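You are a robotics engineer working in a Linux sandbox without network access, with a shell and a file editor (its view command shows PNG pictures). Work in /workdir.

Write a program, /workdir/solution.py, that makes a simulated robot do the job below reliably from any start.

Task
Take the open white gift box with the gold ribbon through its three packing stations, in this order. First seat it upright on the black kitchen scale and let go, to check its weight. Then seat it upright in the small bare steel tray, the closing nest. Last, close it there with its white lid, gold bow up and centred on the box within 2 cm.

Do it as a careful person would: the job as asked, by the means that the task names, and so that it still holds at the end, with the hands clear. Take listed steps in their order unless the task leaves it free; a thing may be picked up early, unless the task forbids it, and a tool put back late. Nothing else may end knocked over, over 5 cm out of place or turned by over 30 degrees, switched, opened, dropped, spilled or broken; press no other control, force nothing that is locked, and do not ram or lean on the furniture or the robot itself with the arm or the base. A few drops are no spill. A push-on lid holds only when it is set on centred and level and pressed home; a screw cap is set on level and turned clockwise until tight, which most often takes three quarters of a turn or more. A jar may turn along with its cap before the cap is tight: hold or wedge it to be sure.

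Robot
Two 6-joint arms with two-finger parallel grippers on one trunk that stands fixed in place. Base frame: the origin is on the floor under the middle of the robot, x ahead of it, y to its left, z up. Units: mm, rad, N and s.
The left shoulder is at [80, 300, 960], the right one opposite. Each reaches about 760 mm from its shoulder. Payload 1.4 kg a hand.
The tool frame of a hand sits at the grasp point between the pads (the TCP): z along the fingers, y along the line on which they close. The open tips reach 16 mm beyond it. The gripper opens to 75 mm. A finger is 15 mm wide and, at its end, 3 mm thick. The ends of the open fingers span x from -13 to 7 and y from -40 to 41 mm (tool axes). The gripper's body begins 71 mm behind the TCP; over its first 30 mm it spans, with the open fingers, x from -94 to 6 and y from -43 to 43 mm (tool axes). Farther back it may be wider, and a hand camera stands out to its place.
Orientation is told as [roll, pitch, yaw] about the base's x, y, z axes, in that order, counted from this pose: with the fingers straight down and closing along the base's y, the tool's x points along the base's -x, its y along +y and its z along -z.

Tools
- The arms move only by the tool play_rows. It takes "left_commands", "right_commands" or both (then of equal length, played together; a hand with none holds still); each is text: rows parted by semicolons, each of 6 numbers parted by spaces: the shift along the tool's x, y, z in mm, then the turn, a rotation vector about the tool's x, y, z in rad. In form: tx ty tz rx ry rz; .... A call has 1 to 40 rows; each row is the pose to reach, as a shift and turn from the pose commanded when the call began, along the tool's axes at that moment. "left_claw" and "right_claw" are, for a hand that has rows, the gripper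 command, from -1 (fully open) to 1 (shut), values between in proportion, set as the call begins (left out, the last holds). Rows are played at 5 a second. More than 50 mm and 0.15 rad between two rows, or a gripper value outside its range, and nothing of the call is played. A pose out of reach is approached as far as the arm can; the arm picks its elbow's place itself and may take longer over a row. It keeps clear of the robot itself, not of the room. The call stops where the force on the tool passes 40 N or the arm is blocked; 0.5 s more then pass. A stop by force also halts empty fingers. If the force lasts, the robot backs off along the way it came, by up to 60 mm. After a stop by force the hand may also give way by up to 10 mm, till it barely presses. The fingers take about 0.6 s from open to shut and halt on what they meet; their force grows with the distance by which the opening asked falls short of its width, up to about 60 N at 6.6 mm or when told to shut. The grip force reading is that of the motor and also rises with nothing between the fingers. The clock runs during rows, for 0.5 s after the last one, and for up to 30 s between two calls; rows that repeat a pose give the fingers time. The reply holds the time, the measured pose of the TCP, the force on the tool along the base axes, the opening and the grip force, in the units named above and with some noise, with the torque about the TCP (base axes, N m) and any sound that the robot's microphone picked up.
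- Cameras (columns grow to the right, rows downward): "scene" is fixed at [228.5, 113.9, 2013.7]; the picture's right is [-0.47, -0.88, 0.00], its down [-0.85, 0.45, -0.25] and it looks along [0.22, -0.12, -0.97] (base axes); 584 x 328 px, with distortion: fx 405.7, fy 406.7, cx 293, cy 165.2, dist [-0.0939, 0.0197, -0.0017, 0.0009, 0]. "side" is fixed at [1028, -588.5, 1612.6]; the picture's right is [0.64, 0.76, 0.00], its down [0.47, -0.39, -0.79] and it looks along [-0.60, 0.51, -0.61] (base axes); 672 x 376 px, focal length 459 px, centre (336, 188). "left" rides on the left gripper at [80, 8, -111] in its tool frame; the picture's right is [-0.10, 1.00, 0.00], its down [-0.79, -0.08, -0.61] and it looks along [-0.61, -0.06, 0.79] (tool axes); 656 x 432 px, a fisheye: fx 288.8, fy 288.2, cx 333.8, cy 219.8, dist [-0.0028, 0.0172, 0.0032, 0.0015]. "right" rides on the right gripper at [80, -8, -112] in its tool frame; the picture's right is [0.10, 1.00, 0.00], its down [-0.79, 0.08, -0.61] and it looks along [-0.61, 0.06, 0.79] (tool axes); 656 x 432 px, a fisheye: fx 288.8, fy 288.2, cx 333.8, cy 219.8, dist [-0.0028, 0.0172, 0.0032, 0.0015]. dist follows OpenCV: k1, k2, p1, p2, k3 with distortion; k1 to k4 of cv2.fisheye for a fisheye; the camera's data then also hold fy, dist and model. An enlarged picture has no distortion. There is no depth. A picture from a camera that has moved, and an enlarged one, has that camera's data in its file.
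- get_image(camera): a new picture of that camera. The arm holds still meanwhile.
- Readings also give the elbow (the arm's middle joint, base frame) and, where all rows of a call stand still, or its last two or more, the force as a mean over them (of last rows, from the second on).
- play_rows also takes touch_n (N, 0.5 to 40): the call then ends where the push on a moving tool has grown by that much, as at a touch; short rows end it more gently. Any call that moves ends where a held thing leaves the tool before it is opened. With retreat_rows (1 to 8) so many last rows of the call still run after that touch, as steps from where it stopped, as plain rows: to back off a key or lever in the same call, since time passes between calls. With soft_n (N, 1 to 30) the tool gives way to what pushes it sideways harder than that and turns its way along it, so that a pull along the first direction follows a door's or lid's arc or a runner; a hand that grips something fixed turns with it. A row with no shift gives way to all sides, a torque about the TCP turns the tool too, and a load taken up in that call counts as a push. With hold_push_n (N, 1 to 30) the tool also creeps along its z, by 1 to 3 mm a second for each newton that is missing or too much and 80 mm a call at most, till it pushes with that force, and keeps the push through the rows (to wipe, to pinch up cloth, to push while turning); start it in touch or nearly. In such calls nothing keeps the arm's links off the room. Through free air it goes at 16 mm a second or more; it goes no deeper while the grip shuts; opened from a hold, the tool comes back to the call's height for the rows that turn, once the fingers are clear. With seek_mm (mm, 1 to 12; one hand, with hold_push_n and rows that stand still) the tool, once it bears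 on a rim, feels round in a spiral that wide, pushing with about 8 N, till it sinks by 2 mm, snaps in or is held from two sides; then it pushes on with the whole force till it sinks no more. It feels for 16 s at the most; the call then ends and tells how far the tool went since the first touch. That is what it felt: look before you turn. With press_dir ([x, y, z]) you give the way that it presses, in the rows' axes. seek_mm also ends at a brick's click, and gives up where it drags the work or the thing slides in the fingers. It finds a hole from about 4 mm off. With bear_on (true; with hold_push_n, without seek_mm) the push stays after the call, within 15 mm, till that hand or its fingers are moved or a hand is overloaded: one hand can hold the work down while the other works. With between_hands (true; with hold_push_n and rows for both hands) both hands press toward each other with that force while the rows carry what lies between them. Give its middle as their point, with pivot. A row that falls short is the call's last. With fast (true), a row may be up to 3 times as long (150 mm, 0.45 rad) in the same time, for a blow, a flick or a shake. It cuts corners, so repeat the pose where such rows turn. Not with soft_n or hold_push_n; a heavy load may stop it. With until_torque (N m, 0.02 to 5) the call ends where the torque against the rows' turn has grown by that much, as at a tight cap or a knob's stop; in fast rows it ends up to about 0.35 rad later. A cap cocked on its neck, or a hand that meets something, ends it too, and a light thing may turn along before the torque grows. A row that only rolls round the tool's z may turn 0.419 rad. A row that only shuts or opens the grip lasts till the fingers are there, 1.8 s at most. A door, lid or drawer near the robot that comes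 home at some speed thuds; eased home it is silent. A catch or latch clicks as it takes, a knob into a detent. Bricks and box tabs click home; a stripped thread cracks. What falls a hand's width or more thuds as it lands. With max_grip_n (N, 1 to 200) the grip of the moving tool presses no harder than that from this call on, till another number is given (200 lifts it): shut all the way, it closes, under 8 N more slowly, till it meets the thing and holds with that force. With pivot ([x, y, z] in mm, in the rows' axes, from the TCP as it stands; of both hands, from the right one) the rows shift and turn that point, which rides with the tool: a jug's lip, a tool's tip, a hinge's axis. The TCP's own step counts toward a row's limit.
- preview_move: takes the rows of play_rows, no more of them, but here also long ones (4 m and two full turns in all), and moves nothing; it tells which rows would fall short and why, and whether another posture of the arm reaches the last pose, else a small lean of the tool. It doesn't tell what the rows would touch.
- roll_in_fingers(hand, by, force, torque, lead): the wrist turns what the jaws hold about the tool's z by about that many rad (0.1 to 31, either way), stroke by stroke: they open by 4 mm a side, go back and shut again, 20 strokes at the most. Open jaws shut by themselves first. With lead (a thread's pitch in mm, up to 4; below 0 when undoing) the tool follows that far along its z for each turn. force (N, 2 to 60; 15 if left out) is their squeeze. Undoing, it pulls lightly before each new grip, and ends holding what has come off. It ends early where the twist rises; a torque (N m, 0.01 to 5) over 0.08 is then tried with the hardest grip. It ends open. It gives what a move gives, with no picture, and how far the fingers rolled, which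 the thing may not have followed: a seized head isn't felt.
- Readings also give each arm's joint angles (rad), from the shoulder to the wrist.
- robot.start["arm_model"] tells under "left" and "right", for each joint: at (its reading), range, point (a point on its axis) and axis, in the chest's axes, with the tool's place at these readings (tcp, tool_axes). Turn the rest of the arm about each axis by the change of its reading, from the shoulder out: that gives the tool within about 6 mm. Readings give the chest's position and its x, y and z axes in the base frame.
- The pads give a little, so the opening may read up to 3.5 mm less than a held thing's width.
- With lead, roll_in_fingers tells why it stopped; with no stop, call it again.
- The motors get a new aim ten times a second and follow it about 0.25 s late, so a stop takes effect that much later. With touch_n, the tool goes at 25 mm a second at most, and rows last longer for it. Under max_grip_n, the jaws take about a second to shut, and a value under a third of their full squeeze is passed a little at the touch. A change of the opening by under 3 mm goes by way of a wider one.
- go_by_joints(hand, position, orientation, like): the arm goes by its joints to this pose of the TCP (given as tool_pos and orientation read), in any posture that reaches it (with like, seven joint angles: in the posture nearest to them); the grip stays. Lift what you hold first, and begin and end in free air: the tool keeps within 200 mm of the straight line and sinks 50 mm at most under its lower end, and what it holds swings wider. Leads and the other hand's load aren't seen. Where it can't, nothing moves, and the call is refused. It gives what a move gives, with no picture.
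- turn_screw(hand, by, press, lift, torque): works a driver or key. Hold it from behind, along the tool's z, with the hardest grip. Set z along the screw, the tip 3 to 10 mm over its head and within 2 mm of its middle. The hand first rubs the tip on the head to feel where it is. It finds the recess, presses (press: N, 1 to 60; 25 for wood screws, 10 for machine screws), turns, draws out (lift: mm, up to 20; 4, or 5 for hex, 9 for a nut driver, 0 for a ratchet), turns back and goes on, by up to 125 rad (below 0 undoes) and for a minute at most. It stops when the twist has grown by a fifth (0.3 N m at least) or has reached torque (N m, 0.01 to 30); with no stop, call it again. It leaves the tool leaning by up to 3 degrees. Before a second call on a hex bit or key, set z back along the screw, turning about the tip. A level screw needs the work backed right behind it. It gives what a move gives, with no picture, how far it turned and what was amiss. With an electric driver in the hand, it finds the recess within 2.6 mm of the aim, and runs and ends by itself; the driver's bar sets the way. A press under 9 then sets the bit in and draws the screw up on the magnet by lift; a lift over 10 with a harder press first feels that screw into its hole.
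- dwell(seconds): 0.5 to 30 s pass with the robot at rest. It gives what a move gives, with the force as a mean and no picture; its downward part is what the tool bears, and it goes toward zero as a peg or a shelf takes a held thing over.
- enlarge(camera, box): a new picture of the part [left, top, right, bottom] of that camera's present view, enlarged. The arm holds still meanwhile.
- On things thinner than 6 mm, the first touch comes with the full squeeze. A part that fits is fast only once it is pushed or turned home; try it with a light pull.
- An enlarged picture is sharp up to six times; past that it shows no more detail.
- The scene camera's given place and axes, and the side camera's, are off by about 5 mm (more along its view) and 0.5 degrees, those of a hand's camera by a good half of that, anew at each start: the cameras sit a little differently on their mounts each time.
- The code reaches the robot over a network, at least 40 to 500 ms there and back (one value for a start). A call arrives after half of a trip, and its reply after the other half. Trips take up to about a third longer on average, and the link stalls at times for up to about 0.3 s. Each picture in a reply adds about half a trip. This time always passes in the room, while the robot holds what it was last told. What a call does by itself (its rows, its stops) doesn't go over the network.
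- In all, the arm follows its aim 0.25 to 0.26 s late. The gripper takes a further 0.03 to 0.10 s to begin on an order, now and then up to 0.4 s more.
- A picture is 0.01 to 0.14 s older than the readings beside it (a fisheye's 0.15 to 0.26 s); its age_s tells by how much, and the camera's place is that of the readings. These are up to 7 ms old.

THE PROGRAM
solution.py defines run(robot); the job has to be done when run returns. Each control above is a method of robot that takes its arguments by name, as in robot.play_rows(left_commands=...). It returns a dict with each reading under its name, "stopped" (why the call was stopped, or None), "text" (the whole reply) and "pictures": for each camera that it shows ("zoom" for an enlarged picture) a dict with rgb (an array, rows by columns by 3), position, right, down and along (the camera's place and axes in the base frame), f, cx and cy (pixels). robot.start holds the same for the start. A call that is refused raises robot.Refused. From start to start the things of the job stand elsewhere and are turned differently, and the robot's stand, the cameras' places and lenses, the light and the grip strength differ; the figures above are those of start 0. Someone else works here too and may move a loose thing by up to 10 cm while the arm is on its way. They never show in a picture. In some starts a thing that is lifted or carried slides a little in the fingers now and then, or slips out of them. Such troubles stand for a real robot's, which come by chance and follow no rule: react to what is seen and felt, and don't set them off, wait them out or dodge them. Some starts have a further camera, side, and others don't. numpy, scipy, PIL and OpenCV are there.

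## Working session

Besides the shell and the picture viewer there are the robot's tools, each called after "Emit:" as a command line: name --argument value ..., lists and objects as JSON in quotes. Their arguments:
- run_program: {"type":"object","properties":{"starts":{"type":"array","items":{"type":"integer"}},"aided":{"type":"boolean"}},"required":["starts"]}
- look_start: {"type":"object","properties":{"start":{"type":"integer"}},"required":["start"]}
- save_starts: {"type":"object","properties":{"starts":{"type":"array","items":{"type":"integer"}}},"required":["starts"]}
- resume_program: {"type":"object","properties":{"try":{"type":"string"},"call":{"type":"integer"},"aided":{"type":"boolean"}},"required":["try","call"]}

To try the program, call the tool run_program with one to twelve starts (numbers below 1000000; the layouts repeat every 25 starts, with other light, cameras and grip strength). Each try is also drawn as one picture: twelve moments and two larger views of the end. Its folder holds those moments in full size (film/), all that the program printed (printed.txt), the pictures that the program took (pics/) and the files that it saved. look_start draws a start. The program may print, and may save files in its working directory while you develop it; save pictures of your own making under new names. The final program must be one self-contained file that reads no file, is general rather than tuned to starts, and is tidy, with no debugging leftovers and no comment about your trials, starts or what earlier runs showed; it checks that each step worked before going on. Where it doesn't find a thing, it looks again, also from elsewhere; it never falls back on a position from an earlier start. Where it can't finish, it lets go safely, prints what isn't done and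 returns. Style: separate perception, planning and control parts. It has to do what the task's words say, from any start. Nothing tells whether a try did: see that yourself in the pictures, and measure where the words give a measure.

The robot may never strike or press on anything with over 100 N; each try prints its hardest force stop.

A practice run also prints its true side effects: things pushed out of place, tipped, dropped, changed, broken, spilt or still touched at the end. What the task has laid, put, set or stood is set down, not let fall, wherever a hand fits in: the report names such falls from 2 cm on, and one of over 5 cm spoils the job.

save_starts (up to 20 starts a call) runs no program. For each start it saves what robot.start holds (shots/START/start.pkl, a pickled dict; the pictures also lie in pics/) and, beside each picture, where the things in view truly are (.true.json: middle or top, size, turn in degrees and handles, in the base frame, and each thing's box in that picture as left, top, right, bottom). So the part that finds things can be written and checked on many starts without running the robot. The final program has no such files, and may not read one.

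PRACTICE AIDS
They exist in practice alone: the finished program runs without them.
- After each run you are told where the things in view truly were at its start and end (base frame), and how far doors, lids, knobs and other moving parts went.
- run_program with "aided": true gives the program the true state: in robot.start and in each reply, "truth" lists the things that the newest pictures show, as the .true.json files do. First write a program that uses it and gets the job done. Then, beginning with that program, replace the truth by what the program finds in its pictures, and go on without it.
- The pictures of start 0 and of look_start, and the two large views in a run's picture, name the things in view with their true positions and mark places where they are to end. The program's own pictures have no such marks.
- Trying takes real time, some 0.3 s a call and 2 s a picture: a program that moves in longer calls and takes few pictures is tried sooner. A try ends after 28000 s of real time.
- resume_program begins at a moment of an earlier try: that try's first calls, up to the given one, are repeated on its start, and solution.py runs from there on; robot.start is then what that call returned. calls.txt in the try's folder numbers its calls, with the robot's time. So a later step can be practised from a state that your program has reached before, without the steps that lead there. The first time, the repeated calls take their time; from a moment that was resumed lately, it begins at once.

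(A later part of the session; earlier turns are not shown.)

```bash
cd /workdir; cat src/a_head.py src/b_percept.py src/c_find.py
```

```text
"""Pack a gift box: weigh it on the scale, seat it in the steel tray, close it with its lid.

Parts: geometry, perception (models of the things fitted to picture edges), planning (grasps
and look-outs that the arms reach), control (closed-loop arm moves) and the job itself.
Units are mm, rad and N; a pose is a 4 x 4 matrix in the base frame.
"""
from collections import namedtuple

import cv2
import numpy as np
from scipy.spatial.transform import Rotation

DEG = np.pi / 180
UP = np.array([0.0, 0.0, 1.0])

# The bench and the things on it. A thing's origin is the middle of its foot.
BENCH_Z = 910.0
BENCH_AREA = ((330.0, 800.0), (-680.0, 680.0))
BOX_HALF, BOX_FOOT_HALF, BOX_HEIGHT, BOX_WALL = 65.2, 64.5, 97.0, 2.6
LID_HALF, LID_SKIRT, LID_CORNER, RIBBON_HALF = 69.5, 27.4, 6.0, 9.0
BOW_TURN, BOW_TOP = 7 * DEG, 52.0
LID_OVERLAP = 26.0
TRAY_HALF, TRAY_RIM, TRAY_FLOOR = (99.7, 69.8), 10.5, 4.0
SCALE_HALF, SCALE_TOP, PAN_AHEAD = (109.6, 84.4), 18.0, 18.0


# ================================================================ geometry

def pose(rotation=np.eye(3), position=(0, 0, 0)):
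    result = np.eye(4)
    result[:3, :3], result[:3, 3] = rotation, position
    return result


def turn(vector):
    return Rotation.from_rotvec(vector).as_matrix()


def turn_vector(rotation):
    return Rotation.from_matrix(rotation).as_rotvec()


def inverse(frame):
    return pose(frame[:3, :3].T, -frame[:3, :3].T @ frame[:3, 3])


def carry_points(frame, points):
    return np.asarray(points, float) @ frame[:3, :3].T + frame[:3, 3]


def upright(x, y, z, yaw):
    return pose(turn(UP * yaw), (x, y, z))


def shifted(frame, shift):
    return pose(frame[:3, :3], frame[:3, 3] + shift)


def nudged(frame, step):
    """The frame shifted by step[:3] and turned about its own origin by step[3:] (base axes)."""
    return pose(turn(step[3:]) @ frame[:3, :3], frame[:3, 3] + step[:3])


def difference(goal, frame):
    """The step that nudges frame to goal."""
    return np.r_[goal[:3, 3] - frame[:3, 3], turn_vector(goal[:3, :3] @ frame[:3, :3].T)]


def yaw_of(frame):
    return np.arctan2(frame[1, 0], frame[0, 0])


def tilt_of(frame):
    return np.arccos(np.clip(frame[2, 2], -1, 1))


def wrap(angle, period=2 * np.pi):
    return (angle + period / 2) % period - period / 2


def unit(vectors):
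    return vectors / np.maximum(np.linalg.norm(vectors, axis=-1, keepdims=True), 1e-9)


# ================================================================ perception: pictures

def camera_pose(picture):
    axes = np.column_stack([picture['right'], picture['down'], picture['along']])
    return pose(Rotation.from_matrix(axes).as_matrix(), picture['position'])


class Body:
    """A camera or a thing whose pose is estimated; doubt is the spread of the guess per axis."""

    def __init__(self, guess, shift=0.0, turning=0.0, edges=None):
        self.edges = edges
        self.expect(guess, shift, turning)

    def expect(self, guess, shift=0.0, turning=0.0):
        self.pose, self.guess = guess.copy(), guess.copy()
        self.doubt = np.r_[np.broadcast_to(shift, 3), np.broadcast_to(turning, 3)].astype(float)
        self.spread = self.doubt.copy()

    def fix(self):
        self.expect(self.pose)


class View:
    """A picture with its lens; camera is the Body that says where it was taken from."""

    def __init__(self, picture, camera):
        self.camera = camera
        self.rgb = cv2.GaussianBlur(np.asarray(picture['rgb'], np.float32), (0, 0), 0.7)
        self.size = np.array(self.rgb.shape[1::-1])
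        self.focal = np.array([picture['f'], picture.get('fy', picture['f'])])
        self.centre = np.array([picture['cx'], picture['cy']]) - 0.5
        self.model, self.dist = picture.get('model'), picture.get('dist')

    def project(self, points):
        """Pixels of base-frame points; far outside the picture for points it cannot see."""
        local = carry_points(inverse(self.camera.pose), points)
        aside = np.maximum(np.hypot(local[..., 0], local[..., 1]), 1e-9)
        angle = np.arctan2(aside, local[..., 2])
        if self.model == 'fisheye':
            radius = angle * (1 + sum(k * angle ** (2 * i + 2) for i, k in enumerate(self.dist)))
            flat = local[..., :2] * (radius / aside)[..., None]
            seen = angle < 64 * DEG
        else:
            flat = local[..., :2] / np.maximum(local[..., 2:], 1e-3)
            seen = angle < (58 if self.model == 'radial' else 80) * DEG
            if self.model == 'radial':
                k1, k2, p1, p2, k3 = self.dist
                x, y = flat[..., 0], flat[..., 1]
                r2 = x * x + y * y
                gain = 1 + r2 * (k1 + r2 * (k2 + r2 * k3))
                flat = np.stack([x * gain + 2 * p1 * x * y + p2 * (r2 + 2 * x * x),
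                                 y * gain + p1 * (r2 + 2 * y * y) + 2 * p2 * x * y], axis=-1)
        return np.where(seen[..., None], flat * self.focal + self.centre, -1e4)

    def shows(self, pixels, margin=2):
        return np.all((pixels >= margin) & (pixels <= self.size - 1 - margin), axis=-1)

    def sample(self, pixels):
        """Colours at a two-dimensional array of pixels."""
        return cv2.remap(self.rgb, pixels.astype(np.float32), None, cv2.INTER_LINEAR,
                         borderMode=cv2.BORDER_REPLICATE)


def ramp(value, zero, one):
    return np.clip((value - zero) / (one - zero), 0, 1)


def warmth(rgb):
    """About 0 for white, grey and black, 0.9 for the wood and more for gold."""
    return np.log((rgb[..., 0] + 12) / (rgb[..., 2] + 12))


def goldness(rgb):
    red, green, blue = np.moveaxis(rgb + 12, -1, 0)
    return ramp(np.log(green / blue) - 1.3 * np.log(red / green), 0.2, 0.45)


# ================================================================ perception: shapes

# A straight edge in its thing's frame; inside is a point on the side that has the named look.
Edge = namedtuple('Edge', 'start end inside look')
SIDES = [np.array(d, float) for d in ((1, 0, 0), (0, 1, 0), (-1, 0, 0), (0, -1, 0))]


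def side_edge(out, distance, half_length, height, inside, look):
    middle, along = out * distance + UP * height, np.cross(UP, out) * half_length
    return Edge(middle - along, middle + along, np.asarray(inside, float), look)


def box_edges(eye):
    """The box's outline and the inner edge of its near rim, as seen from eye."""
    middle = UP * BOX_HEIGHT / 2
    facing = [eye @ out > BOX_HALF for out in SIDES]
    edges = []
    for k, out in enumerate(SIDES):
        reach = BOX_HALF - 4
        if facing[k]:
            edges.append(side_edge(out, BOX_FOOT_HALF, reach, 0, middle, 'white'))
        if eye[2] < BOX_HEIGHT:
            if facing[k]:
                edges.append(side_edge(out, BOX_HALF, reach, BOX_HEIGHT, middle, 'white'))
        elif facing[k]:
            edges.append(side_edge(out, BOX_HALF - BOX_WALL, reach, BOX_HEIGHT,
                                   out * 2 * BOX_HALF + UP * BOX_HEIGHT, 'rim'))
        else:
            edges.append(side_edge(out, BOX_HALF, reach, BOX_HEIGHT, middle, 'white'))
        if facing[k] != facing[(k + 1) % 4]:
            corner = out + SIDES[(k + 1) % 4]
            edges.append(Edge(corner * BOX_FOOT_HALF + UP * 4,
                              corner * BOX_HALF + UP * (BOX_HEIGHT - 4), middle, 'white'))
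    return edges


def lid_edges(eye):
    """The lid's outline and the borders of the flat ribbon, which runs along its y."""
    middle = UP * LID_SKIRT / 2
    facing = [eye @ out > LID_HALF for out in SIDES]
    edges = []
    for k, out in enumerate(SIDES):
        reach = LID_HALF - LID_CORNER - 1
        if facing[k]:
            edges.append(side_edge(out, LID_HALF, reach, 0, middle, 'white'))
        if facing[k] == (eye[2] < LID_SKIRT):
            edges.append(side_edge(out, LID_HALF - 0.3, reach, LID_SKIRT - 0.3, middle, 'white'))
        if facing[k] != facing[(k + 1) % 4]:
            hub = (out + SIDES[(k + 1) % 4]) * (LID_HALF - LID_CORNER)
            across = unit(np.cross(UP, eye - hub))
            foot = hub + across * LID_CORNER * np.sign(across @ hub)
            edges.append(Edge(foot + UP * 2, foot + UP * (LID_SKIRT - 3), middle, 'white'))
    for y in (-1, 1):
        for x in (-RIBBON_HALF, RIBBON_HALF):
            top = LID_SKIRT + 0.5
            if eye[2] > top + 10:
                edges.append(Edge(np.array([x, y * 28, top]), np.array([x, y * 66, top]),
                                  np.array([0, y * 47, top]), 'gold'))
            if eye[1] * y > LID_HALF + 20:
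                face = y * (LID_HALF + 0.5)
                edges.append(Edge(np.array([x, face, 2]), np.array([x, face, LID_SKIRT - 3]),
                                  np.array([0, face, LID_SKIRT / 2]), 'gold'))
    return edges


def slab_edges(half, height, corner, look):
    return [side_edge(out, half[k % 2], half[1 - k % 2] - corner, height, UP * height, look)
            for k, out in enumerate(SIDES)]


def tray_edges(eye):
    return slab_edges(TRAY_HALF, TRAY_RIM, 12, 'steel')


def scale_edges(eye):
    return slab_edges(SCALE_HALF, SCALE_TOP - 1, 18, 'dark')


# ================================================================ perception: fitting edges

# Points of an edge, the pixels where it was found (weight 0: not found), and which of the
# points lie white on white, where an edge may well not show.
Match = namedtuple('Match', 'view thing points pixels normals weights blank')


def paleness(rgb):
    return ramp(warmth(rgb), 0.55, 0.35) * ramp(rgb[..., 1], 50, 80)


def edge_strength(profiles, look):
    """How much each place on colour profiles (inside first) looks like an edge of that kind."""
    def at(step):
        return profiles[:, 3 + step:profiles.shape[1] - 3 + step]

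    def fall(measure):
        return measure(at(-1)) - measure(at(1))

    inner, outer = at(-3), at(3)
    blue_fall = fall(lambda rgb: rgb[..., 2])
    if look == 'white':
        return np.maximum(blue_fall, -0.5 * blue_fall * ramp(warmth(outer), 0.45, 0.3)) * paleness(inner)
    if look == 'rim':
        return np.maximum(blue_fall, 0) * paleness(inner)
    if look == 'gold':
        return np.maximum(-blue_fall, 0) * goldness(inner) * ramp(warmth(outer), 0.55, 0.35)
    if look == 'dark':
        return np.maximum(-fall(lambda rgb: rgb[..., 0]), 0) * ramp(warmth(inner), 0.6, 0.4)
    return np.maximum(-fall(lambda rgb: rgb[..., 0] - rgb[..., 2]), 0) \
        * ramp(warmth(outer) - warmth(inner), 0.05, 0.25)


def best_line(strength, reach):
    """Offsets along the straight line that gathers most edge strength, sample by sample."""
    count, width = strength.shape
    share = np.linspace(-0.5, 0.5, count)
    slants = np.arange(-reach, reach + 1)[:, None] * min(1.0, count / 12)
    lines = np.arange(width)[None, :, None] + (slants * share)[:, None, :]
    padded = np.pad(np.sqrt(strength), ((0, 0), (reach, reach)))
    score = padded[np.arange(count), np.rint(lines).astype(int) + reach].sum(axis=2)
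    score *= 1 - 0.3 * ((np.arange(width) - reach) / reach) ** 2
    score *= 1 - 0.2 * (slants / reach) ** 2
    return lines[np.unravel_index(score.argmax(), score.shape)]


def match_edge(view, thing, edge, reach_mm, hidden):
    """Where the picture shows the edge, within reach_mm of where it is expected."""
    count = int(np.clip(np.linalg.norm(edge.end - edge.start) / 4, 6, 32))
    points = edge.start + np.linspace(0, 1, count)[:, None] * (edge.end - edge.start)
    placed = carry_points(thing.pose, points)
    pixels = view.project(placed)
    tangents = unit(view.project(placed + unit(placed[-1] - placed[0])) - pixels)
    normals = tangents[:, ::-1] * (1, -1)
    inward = unit(carry_points(thing.pose, edge.inside) - placed)
    normals *= -np.sign(np.sum((view.project(placed + inward) - pixels) * normals))
    usable = view.shows(pixels, 4)
    if hidden is not None:
        usable &= ~hidden(view, thing, placed)
    if usable.sum() < 4 or np.ptp(pixels[usable], axis=0).max() < 6:
        return None
    scale = view.focal[0] / np.linalg.norm(placed - view.camera.pose[:3, 3], axis=1).mean()
    reach = int(np.clip(np.ceil(reach_mm * scale), 3, 70))
    lanes = pixels[:, None] + np.arange(-reach - 3, reach + 4)[:, None] * normals[:, None]
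    profiles = np.mean([view.sample(lanes + k * tangents[:, None]) for k in (-2, -1, 0, 1, 2)], 0)
    strength = edge_strength(profiles, edge.look) * view.shows(lanes[:, 3:-3]) * usable[:, None]
    line = best_line(strength, reach)
    rows = np.arange(count)
    peak = np.argmax(strength * (np.abs(np.arange(2 * reach + 1) - line[:, None]) < 1.8), axis=1)
    peak = np.clip(peak, 1, 2 * reach - 1)
    before, top, after = (strength[rows, peak + k] for k in (-1, 0, 1))
    found = (top > 7) & (top >= before) & (top >= after) & (np.abs(peak - line) < 1.8)
    offset = peak - reach + 0.5 * (after - before) / np.maximum(2 * top - before - after, 1e-3)
    noise = np.hypot(0.5, 0.25 * scale)
    weights = found * ramp(top, 0, 25) * (found.sum() >= 4) / (noise ** 2 * 4)
    seen = pixels + (offset * found)[:, None] * normals
    blank = paleness(profiles[:, [reach, reach + 6]]).min(axis=1) > 0.5
    return Match(view, thing, *(column[usable] for column in (points, seen, normals, weights, blank)))


def match_thing(view, thing, reach_mm, hidden=None):
    eye = carry_points(inverse(thing.pose), view.camera.pose[:3, 3])
    matches = (match_edge(view, thing, edge, reach_mm, hidden) for edge in thing.edges(eye))
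    return [match for match in matches if match is not None]


def misfit(match):
    """Pixel errors of a match, their change per mm that a point moves, and the points."""
    placed = carry_points(match.thing.pose, match.points)
    pixels = match.view.project(placed + np.vstack([np.zeros(3), 0.1 * np.eye(3)])[:, None])
    across = np.sum((pixels - match.pixels) * match.normals, axis=2)
    return across[0], (across[1:] - across[0]).T / 0.1, placed


def adjust(matches, tolerance_mm):
    """One robust least-squares step on all the doubtful cameras and things of the matches."""
    bodies = list({id(b): b for m in matches for b in (m.view.camera, m.thing)
                   if b.doubt.any()}.values())
    if not bodies:
        return
    doubt = np.maximum(np.concatenate([b.doubt for b in bodies]), 1e-7)
    normal = np.diag(doubt ** -2.0)
    pull = np.concatenate([difference(b.guess, b.pose) for b in bodies]) / doubt ** 2
    for match in matches:
        error, slope, placed = misfit(match)
        limit = np.maximum(tolerance_mm * np.linalg.norm(slope, axis=1), 0.7)
        weights = match.weights / (1 + (error / limit) ** 2) ** 2
        jacobian = np.zeros((len(error), len(doubt)))
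        for k, body in enumerate(bodies):
            sign = (body is match.thing) - (body is match.view.camera)
            jacobian[:, 6 * k:6 * k + 6] = sign * np.c_[
                slope, np.cross(placed - body.pose[:3, 3], slope)]
        normal += jacobian.T @ (jacobian * weights[:, None])
        pull -= jacobian.T @ (weights * error)
    covariance = np.linalg.inv(normal * np.outer(doubt, doubt)) * np.outer(doubt, doubt)
    steps, spreads = (covariance @ pull).reshape(-1, 6), np.sqrt(np.diag(covariance)).reshape(-1, 6)
    for body, step, spread in zip(bodies, steps, spreads):
        body.pose, body.spread = nudged(body.pose, step), spread


def fit(pairs, reach_mm, hidden=None):
    """Fit (view, thing) pairs, coarse to fine. Gives each pair's share of confirmed outline."""
    reaches = [reach_mm]
    while reaches[-1] > 2:
        reaches.append(max(reaches[-1] * 0.55, 2))
    for reach in reaches + [2]:
        groups = [match_thing(view, thing, reach, hidden) for view, thing in pairs]
        for tolerance in (1.0, 0.6, 0.35):
            adjust([match for group in groups for match in group], tolerance * reach)
    return [support(group) for group in groups]


def support(matches):
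    confirmed = total = 0
    for match in matches:
        error, slope, _ = misfit(match)
        near = (np.abs(error) < np.maximum(1.2 * np.linalg.norm(slope, axis=1), 1.0)) & (match.weights > 0)
        confirmed += near.sum()
        total += len(near) - 0.5 * np.sum(match.blank & ~near)
    return confirmed / max(total, 40)

# ================================================================ perception: finding things

# half and height give the top outline; period is the turn after which the outline repeats.
Kind = namedtuple('Kind', 'edges half height period')
KINDS = {
    'box': Kind(box_edges, (BOX_HALF - 1, BOX_HALF - 1), BOX_HEIGHT, 90 * DEG),
    'lid': Kind(lid_edges, (LID_HALF, LID_HALF), LID_SKIRT, 90 * DEG),
    'tray': Kind(tray_edges, (TRAY_HALF[0] - 2, TRAY_HALF[1] - 2), TRAY_RIM, 180 * DEG),
    'scale': Kind(scale_edges, SCALE_HALF, SCALE_TOP, 180 * DEG),
}
MAP_STEP = 3.0


def plan_view(view, z):
    """The picture redrawn on the level plane z over the bench: colours and the cells' places."""
    (x0, x1), (y0, y1) = BENCH_AREA
    x, y = np.meshgrid(np.arange(x0 - 60, x1 + 60, MAP_STEP), np.arange(y0 - 60, y1 + 60, MAP_STEP))
    places = np.dstack([x, y, np.full_like(x, z)])
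    pixels = view.project(places)
    return view.sample(pixels), places, view.shows(pixels)


def surface_looks(rgb, shown):
    """Maps of how well each cell suits the top of each kind, judged against the bench's wood."""
    wood = np.median(rgb[shown & (warmth(rgb) > 0.45)], axis=0)
    neutral = ramp(warmth(rgb) / warmth(wood), 0.65, 0.4) * shown
    level = rgb[..., 0] / wood[0]
    gold = goldness(rgb) * shown
    return {'box': neutral * ramp(level, 0.3, 0.45) * ramp(level, 1.3, 1.1) - 5 * gold,
            'lid': neutral * ramp(level, 0.6, 0.85) + gold,
            'tray': neutral * ramp(level, 0.45, 0.7) - 5 * gold,
            'scale': neutral * (0.3 + 0.7 * ramp(level, 0.75, 0.5)),
            'gold': gold}


def gather(image, mask):
    """The image's mean under the mask, with the mask centred on each cell in turn."""
    return cv2.filter2D(image.astype(np.float32), -1, (mask / mask.sum()).astype(np.float32))


def candidates(view, name, floor_z=BENCH_Z, count=3):
    """The likeliest upright poses of a thing in an overview, with scores from 0 to 1."""
    kind = KINDS[name]
    rgb, places, shown = plan_view(view, floor_z + kind.height)
    looks = surface_looks(rgb, shown)
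    slope_y, slope_x = np.gradient(rgb[..., 0 if name == 'scale' else 2])
    dx, dy = np.meshgrid(*[np.arange(-47, 48) * MAP_STEP] * 2)
    best, best_yaw = np.zeros(shown.shape), np.zeros(shown.shape)
    for yaw in np.arange(0, kind.period, 4 * DEG):
        axes = turn(UP * yaw)[:2, :2].T
        local = [ax * dx + ay * dy for ax, ay in axes]
        sides = []
        for k, (ax, ay) in enumerate(axes):
            edge = ramp(np.abs(ax * slope_x + ay * slope_y) - np.abs(ay * slope_x - ax * slope_y), 2, 9)
            span = np.abs(local[1 - k]) < kind.half[1 - k] - 8
            sides += [gather(edge, span & (np.abs(local[k] - sign * kind.half[k]) < 3))
                      for sign in (-1, 1)]
        top = (np.abs(local[0]) < kind.half[0] - 6) & (np.abs(local[1]) < kind.half[1] - 6)
        score = (0.7 * np.mean(sides, axis=0) + 0.3 * np.min(sides, axis=0)) \
            * np.clip(gather(looks[name], top), 0, 1)
        best_yaw[score > best] = yaw
        best = np.maximum(best, score)
    if name == 'lid':
        best *= 0.2 + 0.8 * ramp(gather(looks['gold'], np.hypot(dx, dy) < 30), 0.0, 0.15)
    for axis, (low, high) in enumerate(BENCH_AREA):
        best *= (places[..., axis] > low) & (places[..., axis] < high)
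    found = []
    for _ in range(count):
        cell = np.unravel_index(best.argmax(), best.shape)
        found.append((best[cell], upright(*places[cell][:2], floor_z, best_yaw[cell])))
        best *= np.linalg.norm(places - places[cell], axis=2) > 40
    return found


def patch(view, frame, centre, half):
    """Colours on a small level rectangle of a thing."""
    x, y = np.meshgrid(np.linspace(-1, 1, 9) * half[0], np.linspace(-1, 1, 9) * half[1])
    return view.sample(view.project(carry_points(frame, np.dstack([x, y, 0 * x]) + centre)))


def settle_symmetry(view, name, frame):
    """Turn a pose so that the lid's ribbon runs along y, and the scale's display lies at -x."""
    def ribbon(option):
        return sum(goldness(patch(view, option, (0, y, LID_SKIRT), (5, 6))).mean() for y in (-60, 60))

    def display(option):
        return patch(view, option, (-82, 0, SCALE_TOP), (9, 25))[..., 1].mean() \
            - patch(view, option, (-55, 0, SCALE_TOP), (9, 25))[..., 1].mean()

    mark = {'lid': ribbon, 'scale': display}.get(name)
    if mark is None:
        return frame
    return max(frame, frame @ upright(0, 0, 0, KINDS[name].period), key=mark)


def has_its_look(view, name, frame):
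    """Whether the middle of the thing is gold for the lid, and neither gold nor wood otherwise."""
    colours = patch(view, frame, UP * KINDS[name].height, (25, 25))
    if name == 'lid':
        return goldness(colours).mean() > 0.15
    return np.median(warmth(colours)) < 0.5
```

```bash
cd /workdir; cat src/d_solids.py src/e_world.py
```

```text
# ================================================================ geometry: solids

# A cuboid between the corners low and high of its frame.
Solid = namedtuple('Solid', 'frame low high')
THING_SOLIDS = {
    'box': [((-BOX_HALF, -BOX_HALF, 0), (BOX_HALF, BOX_HALF, BOX_HEIGHT))],
    'lid': [((-LID_HALF, -LID_HALF, 0), (LID_HALF, LID_HALF, LID_SKIRT)),
            ((-47, -14, LID_SKIRT), (47, 14, BOW_TOP))],
    'tray': [((-TRAY_HALF[0], y - 1, 0), (TRAY_HALF[0], y + 1, TRAY_RIM)) for y in (-69, 69)]
            + [((x - 1, -TRAY_HALF[1], 0), (x + 1, TRAY_HALF[1], TRAY_RIM)) for x in (-99, 99)],
    'scale': [((-SCALE_HALF[0], -SCALE_HALF[1], 0), (*SCALE_HALF, SCALE_TOP))],
}
BENCH_SOLID = Solid(pose(), np.array([BENCH_AREA[0][0], -1500, 0]), np.array([1500, 1500, BENCH_Z]))


def thing_solids(name, frame):
    return [Solid(frame, np.array(low), np.array(high)) for low, high in THING_SOLIDS[name]]


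def finger_solids(tool, opening):
    solids = []
    for back, thickness, low_z, high_z in ((-15, 7, -12, 16), (-45, 15, -42, -12), (-94, 28, -78, -42)):
        for side in (-1, 1):
            near, far = sorted((side * opening / 2, side * (opening / 2 + thickness)))
            solids.append(Solid(tool, np.array([back, near, low_z]), np.array([7, far, high_z])))
    return solids


def hand_solids(tool):
    """The gripper's body, its motor, and the hand camera with its stalk."""
    return [Solid(tool, np.array(low), np.array(high)) for low, high in (
        ((-94, -50, -101), (6, 50, -71)), ((-76, -33, -175), (-11, 33, -101)),
        ((62, -26, -142), (104, 26, -108)), ((-11, -14, -150), (62, 14, -120)))]


def link_solid(start, end, radius):
    along = unit(end - start)
    across = unit(np.cross(along, (0.1, 1.0, 0.0)))
    frame = pose(np.column_stack([along, across, np.cross(along, across)]), start)
    length = np.linalg.norm(end - start)
    return Solid(frame, np.full(3, -radius), np.array([length + radius, radius, radius]))


def clearance(solids, others):
    """Roughly the smallest gap between two sets of solids."""
    grid = np.stack(np.meshgrid(*[np.linspace(0, 1, 4)] * 3), axis=-1).reshape(-1, 3)
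    points = np.vstack([carry_points(s.frame, s.low + grid * (s.high - s.low)) for s in solids])
    gap = np.inf
    for other in others:
        local = carry_points(inverse(other.frame), points)
        gap = min(gap, np.linalg.norm(local - np.clip(local, other.low, other.high), axis=1).min())
    return gap


def behind(solids, eye, points, margin):
    """Which of the points the solids hide from eye."""
    hidden = np.zeros(len(points), bool)
    for solid in solids:
        origin = carry_points(inverse(solid.frame), eye)
        rays = (points - eye) @ solid.frame[:3, :3] + 1e-9
        crossings = np.stack([(solid.low - margin - origin) / rays,
                              (solid.high + margin - origin) / rays])
        enter, leave = crossings.min(axis=0).max(axis=1), crossings.max(axis=0).min(axis=1)
        hidden |= (enter < leave) & (enter > 0) & (enter < 1)
    return hidden



# ================================================================ perception: the bench

class Trouble(Exception):
    """A step did not work out."""


# What each portable thing may stand on, and how far its foot then is above that one's foot.
SUPPORTS = {
    'box': {'scale': SCALE_TOP, 'tray': TRAY_FLOOR},
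    'lid': {'box': BOX_HEIGHT - LID_OVERLAP, 'scale': SCALE_TOP, 'tray': TRAY_FLOOR},
}


def flat(shift, turning):
    """The doubt of a thing that stands level."""
    return (shift, shift, 0), (0, 0, turning)


class World:
    """Where the things are, in the frame that the scene camera gives to the bench."""

    def __init__(self, robot, arms):
        self.robot, self.arms = robot, arms
        self.scene = Body(camera_pose(robot.start['pictures']['scene']))
        self.things, self.close_ups = {}, {}

    def __getitem__(self, name):
        return self.things[name]

    def solids(self, but=()):
        return [solid for name, thing in self.things.items() if name not in but
                for solid in thing_solids(name, thing.pose)]

    def hidden(self, view, thing, points):
        """Which of a thing's points lie behind another thing, the bow or an arm."""
        eye = view.camera.pose[:3, 3]
        own = [name for name, kind in KINDS.items() if kind.edges is thing.edges]
        things = self.solids(but=own + ['scale'])
        if own == ['lid']:
            things += thing_solids('lid', thing.pose)[1:]
        arms = [solid for arm in self.arms.values() for solid in arm.solids]
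        return behind(things, eye, points, 1.5) | behind(arms, eye, points, 5)

    def fit(self, pairs, reach_mm):
        return fit(pairs, reach_mm, self.hidden)

    # ---- pictures

    def camera(self, name):
        """The named camera, where it is believed to be now."""
        if name in self.arms:
            return Body(self.arms[name].tool @ self.arms[name].mount)
        return self.scene if name == 'scene' else Body(camera_pose(self.robot.start['pictures'][name]))

    def picture(self, name):
        return View(self.robot.get_image(camera=name)['pictures'][name], self.camera(name))

    def enlarged(self, name, solids, border):
        """A sharp picture of the place that the solids take up, or None if it is out of view."""
        lens = View(self.robot.start['pictures'][name], self.camera(name))
        corners = np.stack(np.meshgrid(*[(0, 1)] * 3), axis=-1).reshape(-1, 3)
        pixels = lens.project(np.vstack([
            carry_points(s.frame, s.low - border + corners * (s.high - s.low + 2 * border))
            for s in solids]))
        pixels = np.clip(pixels[pixels[:, 0] > -1e3], 0, lens.size)
        if len(pixels) == 0 or np.ptp(pixels, axis=0).min() < 15:
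            return None
        box = [round(float(v), 1) for v in (*pixels.min(axis=0), *pixels.max(axis=0))]
        return View(self.robot.enlarge(camera=name, box=box)['pictures']['zoom'], lens.camera)

    # ---- things at rest

    def floor_under(self, name, position):
        """The height at which the thing's foot would stand there."""
        for base, rise in SUPPORTS.get(name, {}).items():
            if base in self.things:
                local = carry_points(inverse(self[base].pose), position)
                if np.all(np.abs(local[:2]) < KINDS[base].half):
                    return self[base].pose[2, 3] + rise
        return BENCH_Z

    def stood(self, name, frame):
        """The pose set level on what lies under it."""
        return upright(*frame[:2, 3], self.floor_under(name, frame[:3, 3]), yaw_of(frame))

    def place(self, view, name, guess, reach_mm, lean):
        """Fit a thing near guess, level or free to lean. Gives its share of outline and its pose."""
        thing = Body(guess, (reach_mm, reach_mm, 5 * lean), np.array([8 * lean, 8 * lean, 5]) * DEG,
                     KINDS[name].edges)
        self.fit([(view, thing)], reach_mm)
        thing.expect(settle_symmetry(view, name, thing.pose), thing.doubt[:3], thing.doubt[3:])
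        return self.fit([(view, thing)], 2)[0] * has_its_look(view, name, thing.pose), thing.pose

    def confirm(self, name, guess, reach_mm):
        """Look closely from above for a thing at rest near guess. Tells whether it is there."""
        level = self.stood(name, guess)
        view = self.enlarged('scene', thing_solids(name, level), reach_mm)
        if view is None:
            return False
        share, frame = self.place(view, name, level, reach_mm, lean=False)
        if share < 0.85 and name in SUPPORTS:
            leaning = self.place(view, name, shifted(level, UP * 6), reach_mm + 6, lean=True)
            if leaning[0] > max(share + 0.15, 0.7):
                share, frame = leaning
        if share > 0.6:
            self.things[name], self.close_ups[name] = Body(frame, edges=KINDS[name].edges), view
        return share > 0.6

    def search(self, name, view):
        """Search all the bench in the view for a thing. Tells whether it was found."""
        floors = [BENCH_Z] + [self[base].pose[2, 3] + rise for base, rise in
                              SUPPORTS.get(name, {}).items() if base in self.things and rise > 10]
        options = [(score, guess) for floor in floors for score, guess in candidates(view, name, floor)
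                   if score > 0.1 and abs(self.floor_under(name, guess[:3, 3]) - floor) < 20]
        options.sort(key=lambda option: -option[0])
        reach_mm = 12 if view.camera is self.scene else 28
        return any(self.confirm(name, guess, reach_mm) for _, guess in options[:4])

    def look_for(self, name):
        """Bring a thing's pose up to date from above. Tells whether it was seen."""
        if name in self.things and self.confirm(name, self[name].pose, 10):
            return True
        return self.search(name, self.picture('scene'))

    def calibrate(self):
        """Work out from the things' known sizes how the scene camera stands to the bench."""
        self.scene.expect(self.scene.pose, (3, 3, 8), 0.5 * DEG)
        for name, thing in self.things.items():
            thing.expect(self.stood(name, thing.pose), *flat(30, 3 * DEG))
        self.fit([(self.close_ups[name], thing) for name, thing in self.things.items()], 10)
        for body in (self.scene, *self.things.values()):
            body.fix()

    # ---- hand cameras

    def sight(self, arm, name, shift, turning, landmarks=False):
        """Learn the arm's true pose, doubtful by shift and turning, from its view of a thing at rest.

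        The other things can serve as landmarks, and then a leaning thing's pose is refined too.
        Tells whether the thing was seen where it should be."""
        view, thing = self.picture(arm.side), self[name]
        camera, camera_guess, thing_guess = view.camera, view.camera.pose, thing.pose
        pairs = [(view, thing)] + [(view, t) for t in self.things.values() if landmarks and t is not thing]
        leans = landmarks and tilt_of(thing_guess) > 1.5 * DEG
        if leans:
            pairs.append((self.close_ups[name], thing))
        outcomes = []
        for pitch, yaw in [(0, 0)] + [(a, b) for a in (-1, 0, 1) for b in (-1, 0, 1) if a or b]:
            camera.expect(camera_guess, shift, turning)
            camera.pose = camera_guess @ pose(turn(np.array([pitch, yaw, 0]) * 1.25 * turning))
            thing.expect(thing_guess, 8 * leans, 8 * DEG * leans)
            shares = self.fit(pairs, min(2.5 * shift, 25))
            if shares[0] > 0.6 and np.all(np.abs(difference(camera.pose, camera_guess)) < 2.6 * camera.doubt):
                outcomes.append((shares[0] + sum(shares), camera.pose, thing.pose))
                debug_shares(shares, len(outcomes))
                if shares[0] > 0.78:
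                    break
        thing.expect(thing_guess)
        if outcomes:
            _, camera_pose_found, thing_pose = max(outcomes, key=lambda outcome: outcome[0])
            arm.learn(camera_pose_found @ inverse(arm.mount))
            thing.expect(thing_pose)
        return bool(outcomes)

    def track(self, name, guess, base, watcher, reach_mm):
        """Fit a thing, free in all axes, and the base it is meant for, from above and from the side.

        Tells for each of the two whether it was seen."""
        thing, under = self[name], self[base]
        solids = thing_solids(name, guess) + thing_solids(base, under.pose)
        views = [self.enlarged(camera, solids, reach_mm / 2) for camera in ('scene', watcher.side)]
        if None in views:
            return False, False
        camera = views[1].camera
        camera_guess, under_guess = camera.pose, under.pose
        outcomes = []
        for sunk, reach, slid in ((0, reach_mm, 0.7), (12, 14, 0.7), (0, 30, 0.7), (0, 25, 10)):
            camera.expect(camera_guess, 0.5, 0.1 * DEG)
            thing.expect(shifted(guess, -UP * sunk), reach, min(reach, 14) * 0.6 * DEG)
            under.expect(under_guess, *flat(slid, slid * 0.5 * DEG))
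            shares = self.fit([(view, body) for body in (thing, under) for view in views], reach)
            outcomes.append((sum(shares) - 0.05 * len(outcomes), shares, thing.pose, under.pose, camera.pose))
            if min(shares[:2]) > 0.65 and max(shares[2:]) > 0.7:
                break
        _, shares, thing_pose, under_pose, camera_found = max(outcomes, key=lambda outcome: outcome[0])
        debug_shares(shares, len(outcomes))
        seen = shares[0] > 0.3 and shares[1] > 0.5, max(shares[2:]) > 0.58
        thing.expect(thing_pose if seen[0] else guess)
        under.expect(under_pose if seen[1] else under_guess)
        if all(seen):
            watcher.learn(camera_found @ inverse(watcher.mount))
        return seen
```

```bash
cd /workdir; cat src/f_plan.py src/g_control.py
```

```text
# ================================================================ planning

FINGERS_DOWN = np.diag([-1.0, 1.0, -1.0])
JOINTS = [0, 1, 3, 4, 5, 6]
STRETCHED_ELBOW = 0.4
BOX_GRIP_DEPTH = 30.0


def tool_pose(position, heading, tilt):
    """Fingers tilted forward from straight down, toward heading, closing level."""
    return pose(turn(UP * heading) @ turn((0, -tilt, 0)) @ FINGERS_DOWN, position)


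def backed(tool, distance, rise=0.0):
    return shifted(tool, -tool[:3, 2] * distance + UP * rise)


def between(start, end, count):
    step = difference(end, start)
    return [nudged(start, step * share) for share in np.linspace(0, 1, count + 1)[1:]]


class Chain:
    """The kinematics of one arm, for many poses at once."""

    def __init__(self, start, side):
        model = start['arm_model'][side]
        chest = pose(np.array(start['chest axes']).T, start['chest position'])
        self.zero = np.array(model['at'])[JOINTS]
        self.limits = np.array(model['range'])[JOINTS]
        self.limits[2, 0] = STRETCHED_ELBOW
        self.points = carry_points(chest, np.array(model['point'])[JOINTS])
        self.axes = unit(np.array(model['axis'])[JOINTS] @ chest[:3, :3].T)
        axes = Rotation.from_matrix(np.array(model['tool_axes']).T).as_matrix()
        self.tool = chest @ pose(axes, model['tcp'])

    def bearing(self, positions):
        away = np.asarray(positions) - self.points[0]
        return np.arctan2(away[..., 1], away[..., 0])

    def forward(self, angles):
        """Tool poses, and each joint's place and axis, for rows of joint angles."""
        frames, places, axes = np.tile(np.eye(4), (len(angles), 1, 1)), [], []
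        for point, axis, change in zip(self.points, self.axes, (angles - self.zero).T):
            places.append(frames[:, :3, :3] @ point + frames[:, :3, 3])
            axes.append(frames[:, :3, :3] @ axis)
            joint = np.tile(np.eye(4), (len(angles), 1, 1))
            joint[:, :3, :3] = turn(change[:, None] * axis)
            joint[:, :3, 3] = point - joint[:, :3, :3] @ point
            frames = frames @ joint
        return frames @ self.tool, np.stack(places, axis=1), np.stack(axes, axis=1)

    def solve(self, goals):
        """Joint angles for tool poses, and each one's margin to the limits (below 0: no reach)."""
        goals = np.asarray(goals)
        angles = np.tile([0, 0.3, 1.5, 0.8, np.pi / 2, 0], (len(goals), 1))
        angles[:, 0] = self.bearing(goals[:, :3, 3]) * self.axes[0, 2]
        for _ in range(25):
            tools, places, axes = self.forward(angles)
            twist = turn_vector(goals[:, :3, :3] @ tools[:, :3, :3].transpose(0, 2, 1))
            error = np.c_[goals[:, :3, 3] - tools[:, :3, 3], 200 * twist]
            slopes = np.dstack([np.cross(axes, tools[:, None, :3, 3] - places), 200 * axes])
            steps = np.linalg.solve(slopes @ slopes.transpose(0, 2, 1) + 50 * np.eye(6),
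                                    slopes @ error[..., None])[..., 0]
            angles += steps * 0.4 / np.maximum(np.abs(steps).max(axis=1, keepdims=True), 0.4)
            angles = np.clip(angles, self.limits[:, 0] - 0.15, self.limits[:, 1] + 0.15)
        margins = np.minimum(angles - self.limits[:, 0], self.limits[:, 1] - angles).min(axis=1)
        miss = np.linalg.norm(error, axis=1)
        return angles, np.where(miss < 1, margins, -0.2 - miss / 200)

    def margins(self, routes):
        """The tightest margin along each of several equally long lists of tool poses."""
        return self.solve(np.concatenate(routes))[1].reshape(len(routes), -1).min(axis=1)

    def link_solids(self, angles):
        places = self.forward(np.array([angles]))[1][0]
        return [link_solid(places[a], places[b], radius)
                for a, b, radius in ((1, 2, 40), (2, 3, 38), (3, 4, 38), (4, 5, 34))]

    def raised(self, tool, z):
        """The tool at least at height z, tilted forward as far as the arm needs to get there."""
        high = shifted(tool, UP * max(z - tool[2, 3], 0))
        across = turn(UP * self.bearing(tool[:3, 3]))[:, 1]
        options = [nudged(high, np.r_[0, 0, 0, -across * tilt * DEG]) for tilt in range(0, 41, 5)]
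        return options[np.argmax(np.minimum(self.solve(options)[1], 0.12))]

    def rest_pose(self):
        """Drawn in and turned outward, clear of the bench and of the view from above."""
        heading = np.sign(self.points[0, 1]) * 35 * DEG
        position = self.points[0] + 210 * turn(UP * heading)[:, 0]
        return tool_pose((*position[:2], BENCH_Z + 180), heading, 25 * DEG)

    def search_poses(self):
        """Raised poses whose camera looks over this arm's side of the bench and over its middle."""
        headings = np.sign(self.points[0, 1]) * np.array([15, -35]) * DEG
        return [tool_pose((*(self.points[0] + 290 * turn(UP * heading)[:, 0])[:2], BENCH_Z + 250),
                          heading, 35 * DEG) for heading in headings]


# A way to move a thing: the side that does it, the tool's pose in the thing's frame, the turn that
# the closing fingers give the thing, its goal, and the height at which its foot travels.
Plan = namedtuple('Plan', 'side grasp skew goal lift_z margin')


def box_grasps():
    """Pinches on the middle of a wall, the fingers leaning along it and clear of the next wall."""
    for tilt in np.arange(35, 61, 5) * DEG:
        depth = min(BOX_GRIP_DEPTH, BOX_HALF / np.tan(tilt) - 7 / np.sin(tilt) - 10)
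        for out in SIDES:
            spot = out * (BOX_HALF - BOX_WALL / 2) + UP * (BOX_HEIGHT - depth)
            for heading in np.arctan2(out[1], out[0]) + np.array([-90, 90]) * DEG:
                yield tool_pose(spot, heading, tilt)


def bow_grasps():
    """Pinches across the bow's knot, with the fingertips just clear of the lid."""
    for tilt in np.arange(25, 56, 5) * DEG:
        tips_below = 16 * np.cos(tilt) + 7 * np.sin(tilt)
        for heading in (BOW_TURN, BOW_TURN + np.pi):
            spot = UP * (LID_SKIRT + 2 + tips_below) - turn(UP * heading)[:, 0] * 5
            yield tool_pose(spot, heading, tilt)


def quarter_turns(frame):
    return [frame @ upright(0, 0, 0, k * 90 * DEG) for k in range(4)]


def lifted(frame, z):
    return upright(*frame[:2, 3], z, yaw_of(frame))


def travel_height(name, start, goal, lowest, obstacles):
    """The least height for the thing's foot, from lowest up, that clears the things on its way."""
    for z in lowest + np.arange(0, 150, 15):
        way = between(lifted(start, z), lifted(goal, z), 6)
        if clearance([s for frame in way for s in thing_solids(name, frame)], obstacles) > 20:
            break
    return z


def plan_transfer(chains, place, skew, goals, grasps, lift_z, obstacles):
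    """The plan that best reaches a thing at its place and takes it to one of the goals, or None."""
    start, options = place @ skew, []
    for side, chain in chains.items():
        def faces_away(tool):
            heading = np.arctan2(tool[1, 2], tool[0, 2])
            return abs(wrap(heading - chain.bearing(tool[:3, 3]))) < 85 * DEG and abs(heading) < 105 * DEG

        pairs = [(grasp, goal) for grasp in grasps for goal in goals
                 if faces_away(start @ grasp) and faces_away(goal @ grasp)]
        if not pairs:
            continue
        routes = [[tool for end in (start, goal) for tool in (
            end @ grasp, backed(end @ grasp, 70), lifted(end, lift_z) @ grasp)] for grasp, goal in pairs]
        for (grasp, goal), route, margin in zip(pairs, routes, chain.margins(routes)):
            swing = np.linalg.norm(difference(goal, start)[3:])
            merit = min(margin, 0.35) - 0.5 * abs(np.arccos(-grasp[2, 2]) - 43 * DEG) - 0.03 * swing
            if margin > 0.03:
                options.append((merit, Plan(side, grasp, skew, goal, lift_z, margin), route))
    for _, plan, route in sorted(options, key=lambda option: -option[0]):
        if clearance([s for tool in route for s in hand_solids(tool)], obstacles + [BENCH_SOLID]) > 12:
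            return plan
    return None


def plan_move(chains, name, start, goals, lift_z, obstacles):
    """Plan a transfer. A bow that lies across the arm is gripped askew, which turns the lid."""
    grasps = list(box_grasps() if name == 'box' else bow_grasps())
    plans = []
    for skew in (0,) if name == 'box' else (0, 12, -12, 22, -22, 32, -32):
        plan = plan_transfer(chains, start, upright(0, 0, 0, skew * DEG), goals, grasps, lift_z, obstacles)
        if plan is not None:
            plans.append(plan)
            if plan.margin > 0.15:
                break
    return max(plans, key=lambda plan: plan.margin, default=None)


def plan_lookout(chain, mount, spot, busy, obstacles, scene_eye):
    """A tool pose whose camera sees the spot from the side, out of the busy arm's way."""
    ring = np.array([spot + 95 * turn(UP * a)[:, 0] + UP * z
                     for a in np.arange(12) * 30 * DEG for z in (-50, 50)])
    options = []
    for bearing in np.arange(-180, 180, 12) * DEG:
        for distance in (300, 340, 390):
            eye = spot - turn(UP * bearing)[:, 0] * distance
            eye[2] = BENCH_Z + 205
            for glance in (-20 * DEG, 0, 20 * DEG):
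                tool = tool_pose((0, 0, 0), bearing + glance, 48 * DEG)
                tool[:3, 3] = eye - tool[:3, :3] @ mount[:3, 3]
                if tool[0, 3] < spot[0] + 20 and eye[0] > 200:
                    options.append((tool, eye, distance / 500 + abs(glance) / 4))
    best, best_cost = None, np.inf
    for (tool, eye, cost), angles, margin in zip(options, *chain.solve([o[0] for o in options])):
        cost += max(0.3 - margin, 0)
        if margin < 0.1 or cost > best_cost:
            continue
        solids = hand_solids(tool) + finger_solids(tool, 75) + chain.link_solids(angles)
        cost += behind(busy, eye, ring, 5).mean() + 2 * behind(solids, scene_eye, ring, 10).mean()
        if cost < best_cost and clearance(solids, obstacles) > 40:
            gap = clearance(solids, busy)
            cost += max(110 - gap, 0) / 200
            if gap > 55 and cost < best_cost:
                best, best_cost = tool, cost
    return best


# ================================================================ control

OPEN, SHUT = -1.0, 1.0
MOST_ROWS, MOST_LAG = 40, 32.0
WIND_UP = ((5, 0.025), (4, 0.035), (0, 0.016))


class Arm:
    """One arm. Its readings are corrected by what the cameras last showed of its true pose."""

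    def __init__(self, robot, side):
        self.robot, self.side = robot, side
        self.chain = Chain(robot.start, side)
        self.shift, self.twist, self.sighted = np.zeros(3), np.eye(3), False
        self.claw = OPEN
        self.read(robot.start)
        self.command = self.reading
        self.mount = inverse(self.reading) @ camera_pose(robot.start['pictures'][side])

    def read(self, reply):
        angles = Rotation.from_euler('xyz', reply[f'{self.side}_orientation'])
        self.reading = pose(angles.as_matrix() @ FINGERS_DOWN, reply[f'{self.side}_tool_pos'])
        self.angles = np.array(reply[f'{self.side}_joint angles'])[JOINTS]
        self.opening = reply[f'{self.side}_width']
        self.solids = self.find_solids()

    def corrected(self, reading):
        return pose(reading[:3, :3] @ self.twist, reading[:3, 3] + self.shift)

    def as_read(self, tool):
        return pose(tool[:3, :3] @ self.twist.T, tool[:3, 3] - self.shift)

    @property
    def tool(self):
        return self.corrected(self.reading)

    def learn(self, tool):
        """Take tool as the true pose that goes with the present reading."""
        self.shift = tool[:3, 3] - self.reading[:3, 3]
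        self.twist, self.sighted = self.reading[:3, :3].T @ tool[:3, :3], True
        self.solids = self.find_solids()

    def find_solids(self):
        return hand_solids(self.tool) + finger_solids(self.tool, self.opening) \
            + [s._replace(frame=shifted(s.frame, self.shift))
               for s in self.chain.link_solids(self.angles)]

    def play(self, commands, **options):
        """Command the poses, one row each."""
        for first in range(0, len(commands), MOST_ROWS):
            batch = commands[first:first + MOST_ROWS]
            steps = [inverse(self.command) @ command for command in batch]
            rows = ';'.join(' '.join(f'{v:.4f}' for v in (*step[:3, 3], *turn_vector(step[:3, :3])))
                            for step in steps)
            try:
                reply = self.robot.play_rows(**{f'{self.side}_commands': rows,
                                                f'{self.side}_claw': self.claw}, **options)
            except self.robot.Refused as refusal:
                raise Trouble(f'a move of the {self.side} arm was refused: {refusal}') from None
            self.read(reply)
            short = 'out of reach' in reply['text'] \
                or np.linalg.norm(difference(batch[-1], self.reading)[:3]) > MOST_LAG
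            self.command = self.reading if short or reply['stopped'] else batch[-1]
            debug_play(self)
            if short or reply['stopped']:
                raise Trouble(f'the {self.side} arm ended a move early: {reply["stopped"] or "out of reach"}')

    def glide(self, commands, speed):
        """Command straight lines through the poses, at speed (mm/s) with soft starts and stops."""
        rows, start = [], self.command
        for end in commands:
            step = difference(end, start)
            length = max(np.linalg.norm(step[:3]), 260 * np.linalg.norm(step[3:]))
            count = int(np.ceil(length * 5 / speed + 0.01))
            share = np.linspace(0, 1, count + 1)[1:]
            rows += [nudged(start, step * s) for s in share - 0.04 * np.sin(2 * np.pi * share)]
            start = end
        self.play(rows)

    def move(self, *tools, speed=90):
        self.glide([self.as_read(tool) for tool in tools], speed)

    def push(self, shift, speed=25):
        """Shift the command, keeping whatever lag the joints have."""
        self.glide([shifted(self.command, shift)], speed)

    def hoist(self, *tools, speed):
        """Move with a load: aim higher by as much as the arm hangs below its command now."""
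        sag = max(self.command[2, 3] - self.reading[2, 3], 0)
        self.move(*[shifted(tool, UP * sag) for tool in tools], speed=speed)

    def ease(self, tool, lags):
        """Come down to the tool pose from a fixed side in every joint.

        Friction then leaves much the same lag each time: the mean of the lags met so far is
        allowed for, and the new one is added to them."""
        command = nudged(self.as_read(tool), -np.mean(lags[-4:], axis=0) if lags else np.r_[0, 0, 8, 0, 0, 0])
        _, places, axes = self.chain.forward(np.array([self.angles]))
        wound = command
        for joint, angle in WIND_UP:
            hub = pose(position=places[0, joint])
            wound = hub @ pose(turn(axes[0, joint] * angle)) @ inverse(hub) @ wound
        self.glide([shifted(wound, UP * 28), shifted(command, UP * 14), command], 45)
        lags.append(difference(self.reading, command))

    def settle(self, tool):
        """Work against the joints' friction until the reading is close to the tool pose."""
        goal = self.as_read(tool)
        for _ in range(6):
            step = difference(goal, self.reading)
            command = nudged(self.command, step)
            close = np.abs(step[:3]).max() < 1.5 and np.linalg.norm(step[3:]) < 1 * DEG
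            if close or np.linalg.norm(difference(command, goal)[:3]) > 16:
                break
            self.glide([command], 40)

    def relax(self):
        """Stop pressing: command the pose that the arm has."""
        self.glide([self.reading], 30)

    def grip(self, claw, rows, **options):
        self.claw = claw
        self.play([self.command] * rows, **options)

    def rest(self):
        """Rise clear of the things, then draw in; by the joints if the straight way fails."""
        goal = self.chain.rest_pose()
        if np.linalg.norm(difference(goal, self.reading)[:3]) < 20:
            return
        try:
            if self.reading[2, 3] < goal[2, 3] - 10:
                self.glide([self.chain.raised(self.reading, goal[2, 3])], 120)
            self.glide([goal], 150)
        except Trouble:
            if self.reading[2, 3] < BENCH_Z + 110:
                raise
            self.swing(goal)

    def swing(self, goal):
        orientation = Rotation.from_matrix(goal[:3, :3] @ FINGERS_DOWN).as_euler('xyz')
        try:
            self.read(self.robot.go_by_joints(hand=self.side, position=goal[:3, 3].tolist(),
                                              orientation=orientation.tolist()))
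        except self.robot.Refused as refusal:
            raise Trouble(f'the {self.side} arm cannot draw in: {refusal}') from None
        self.command = self.reading
```

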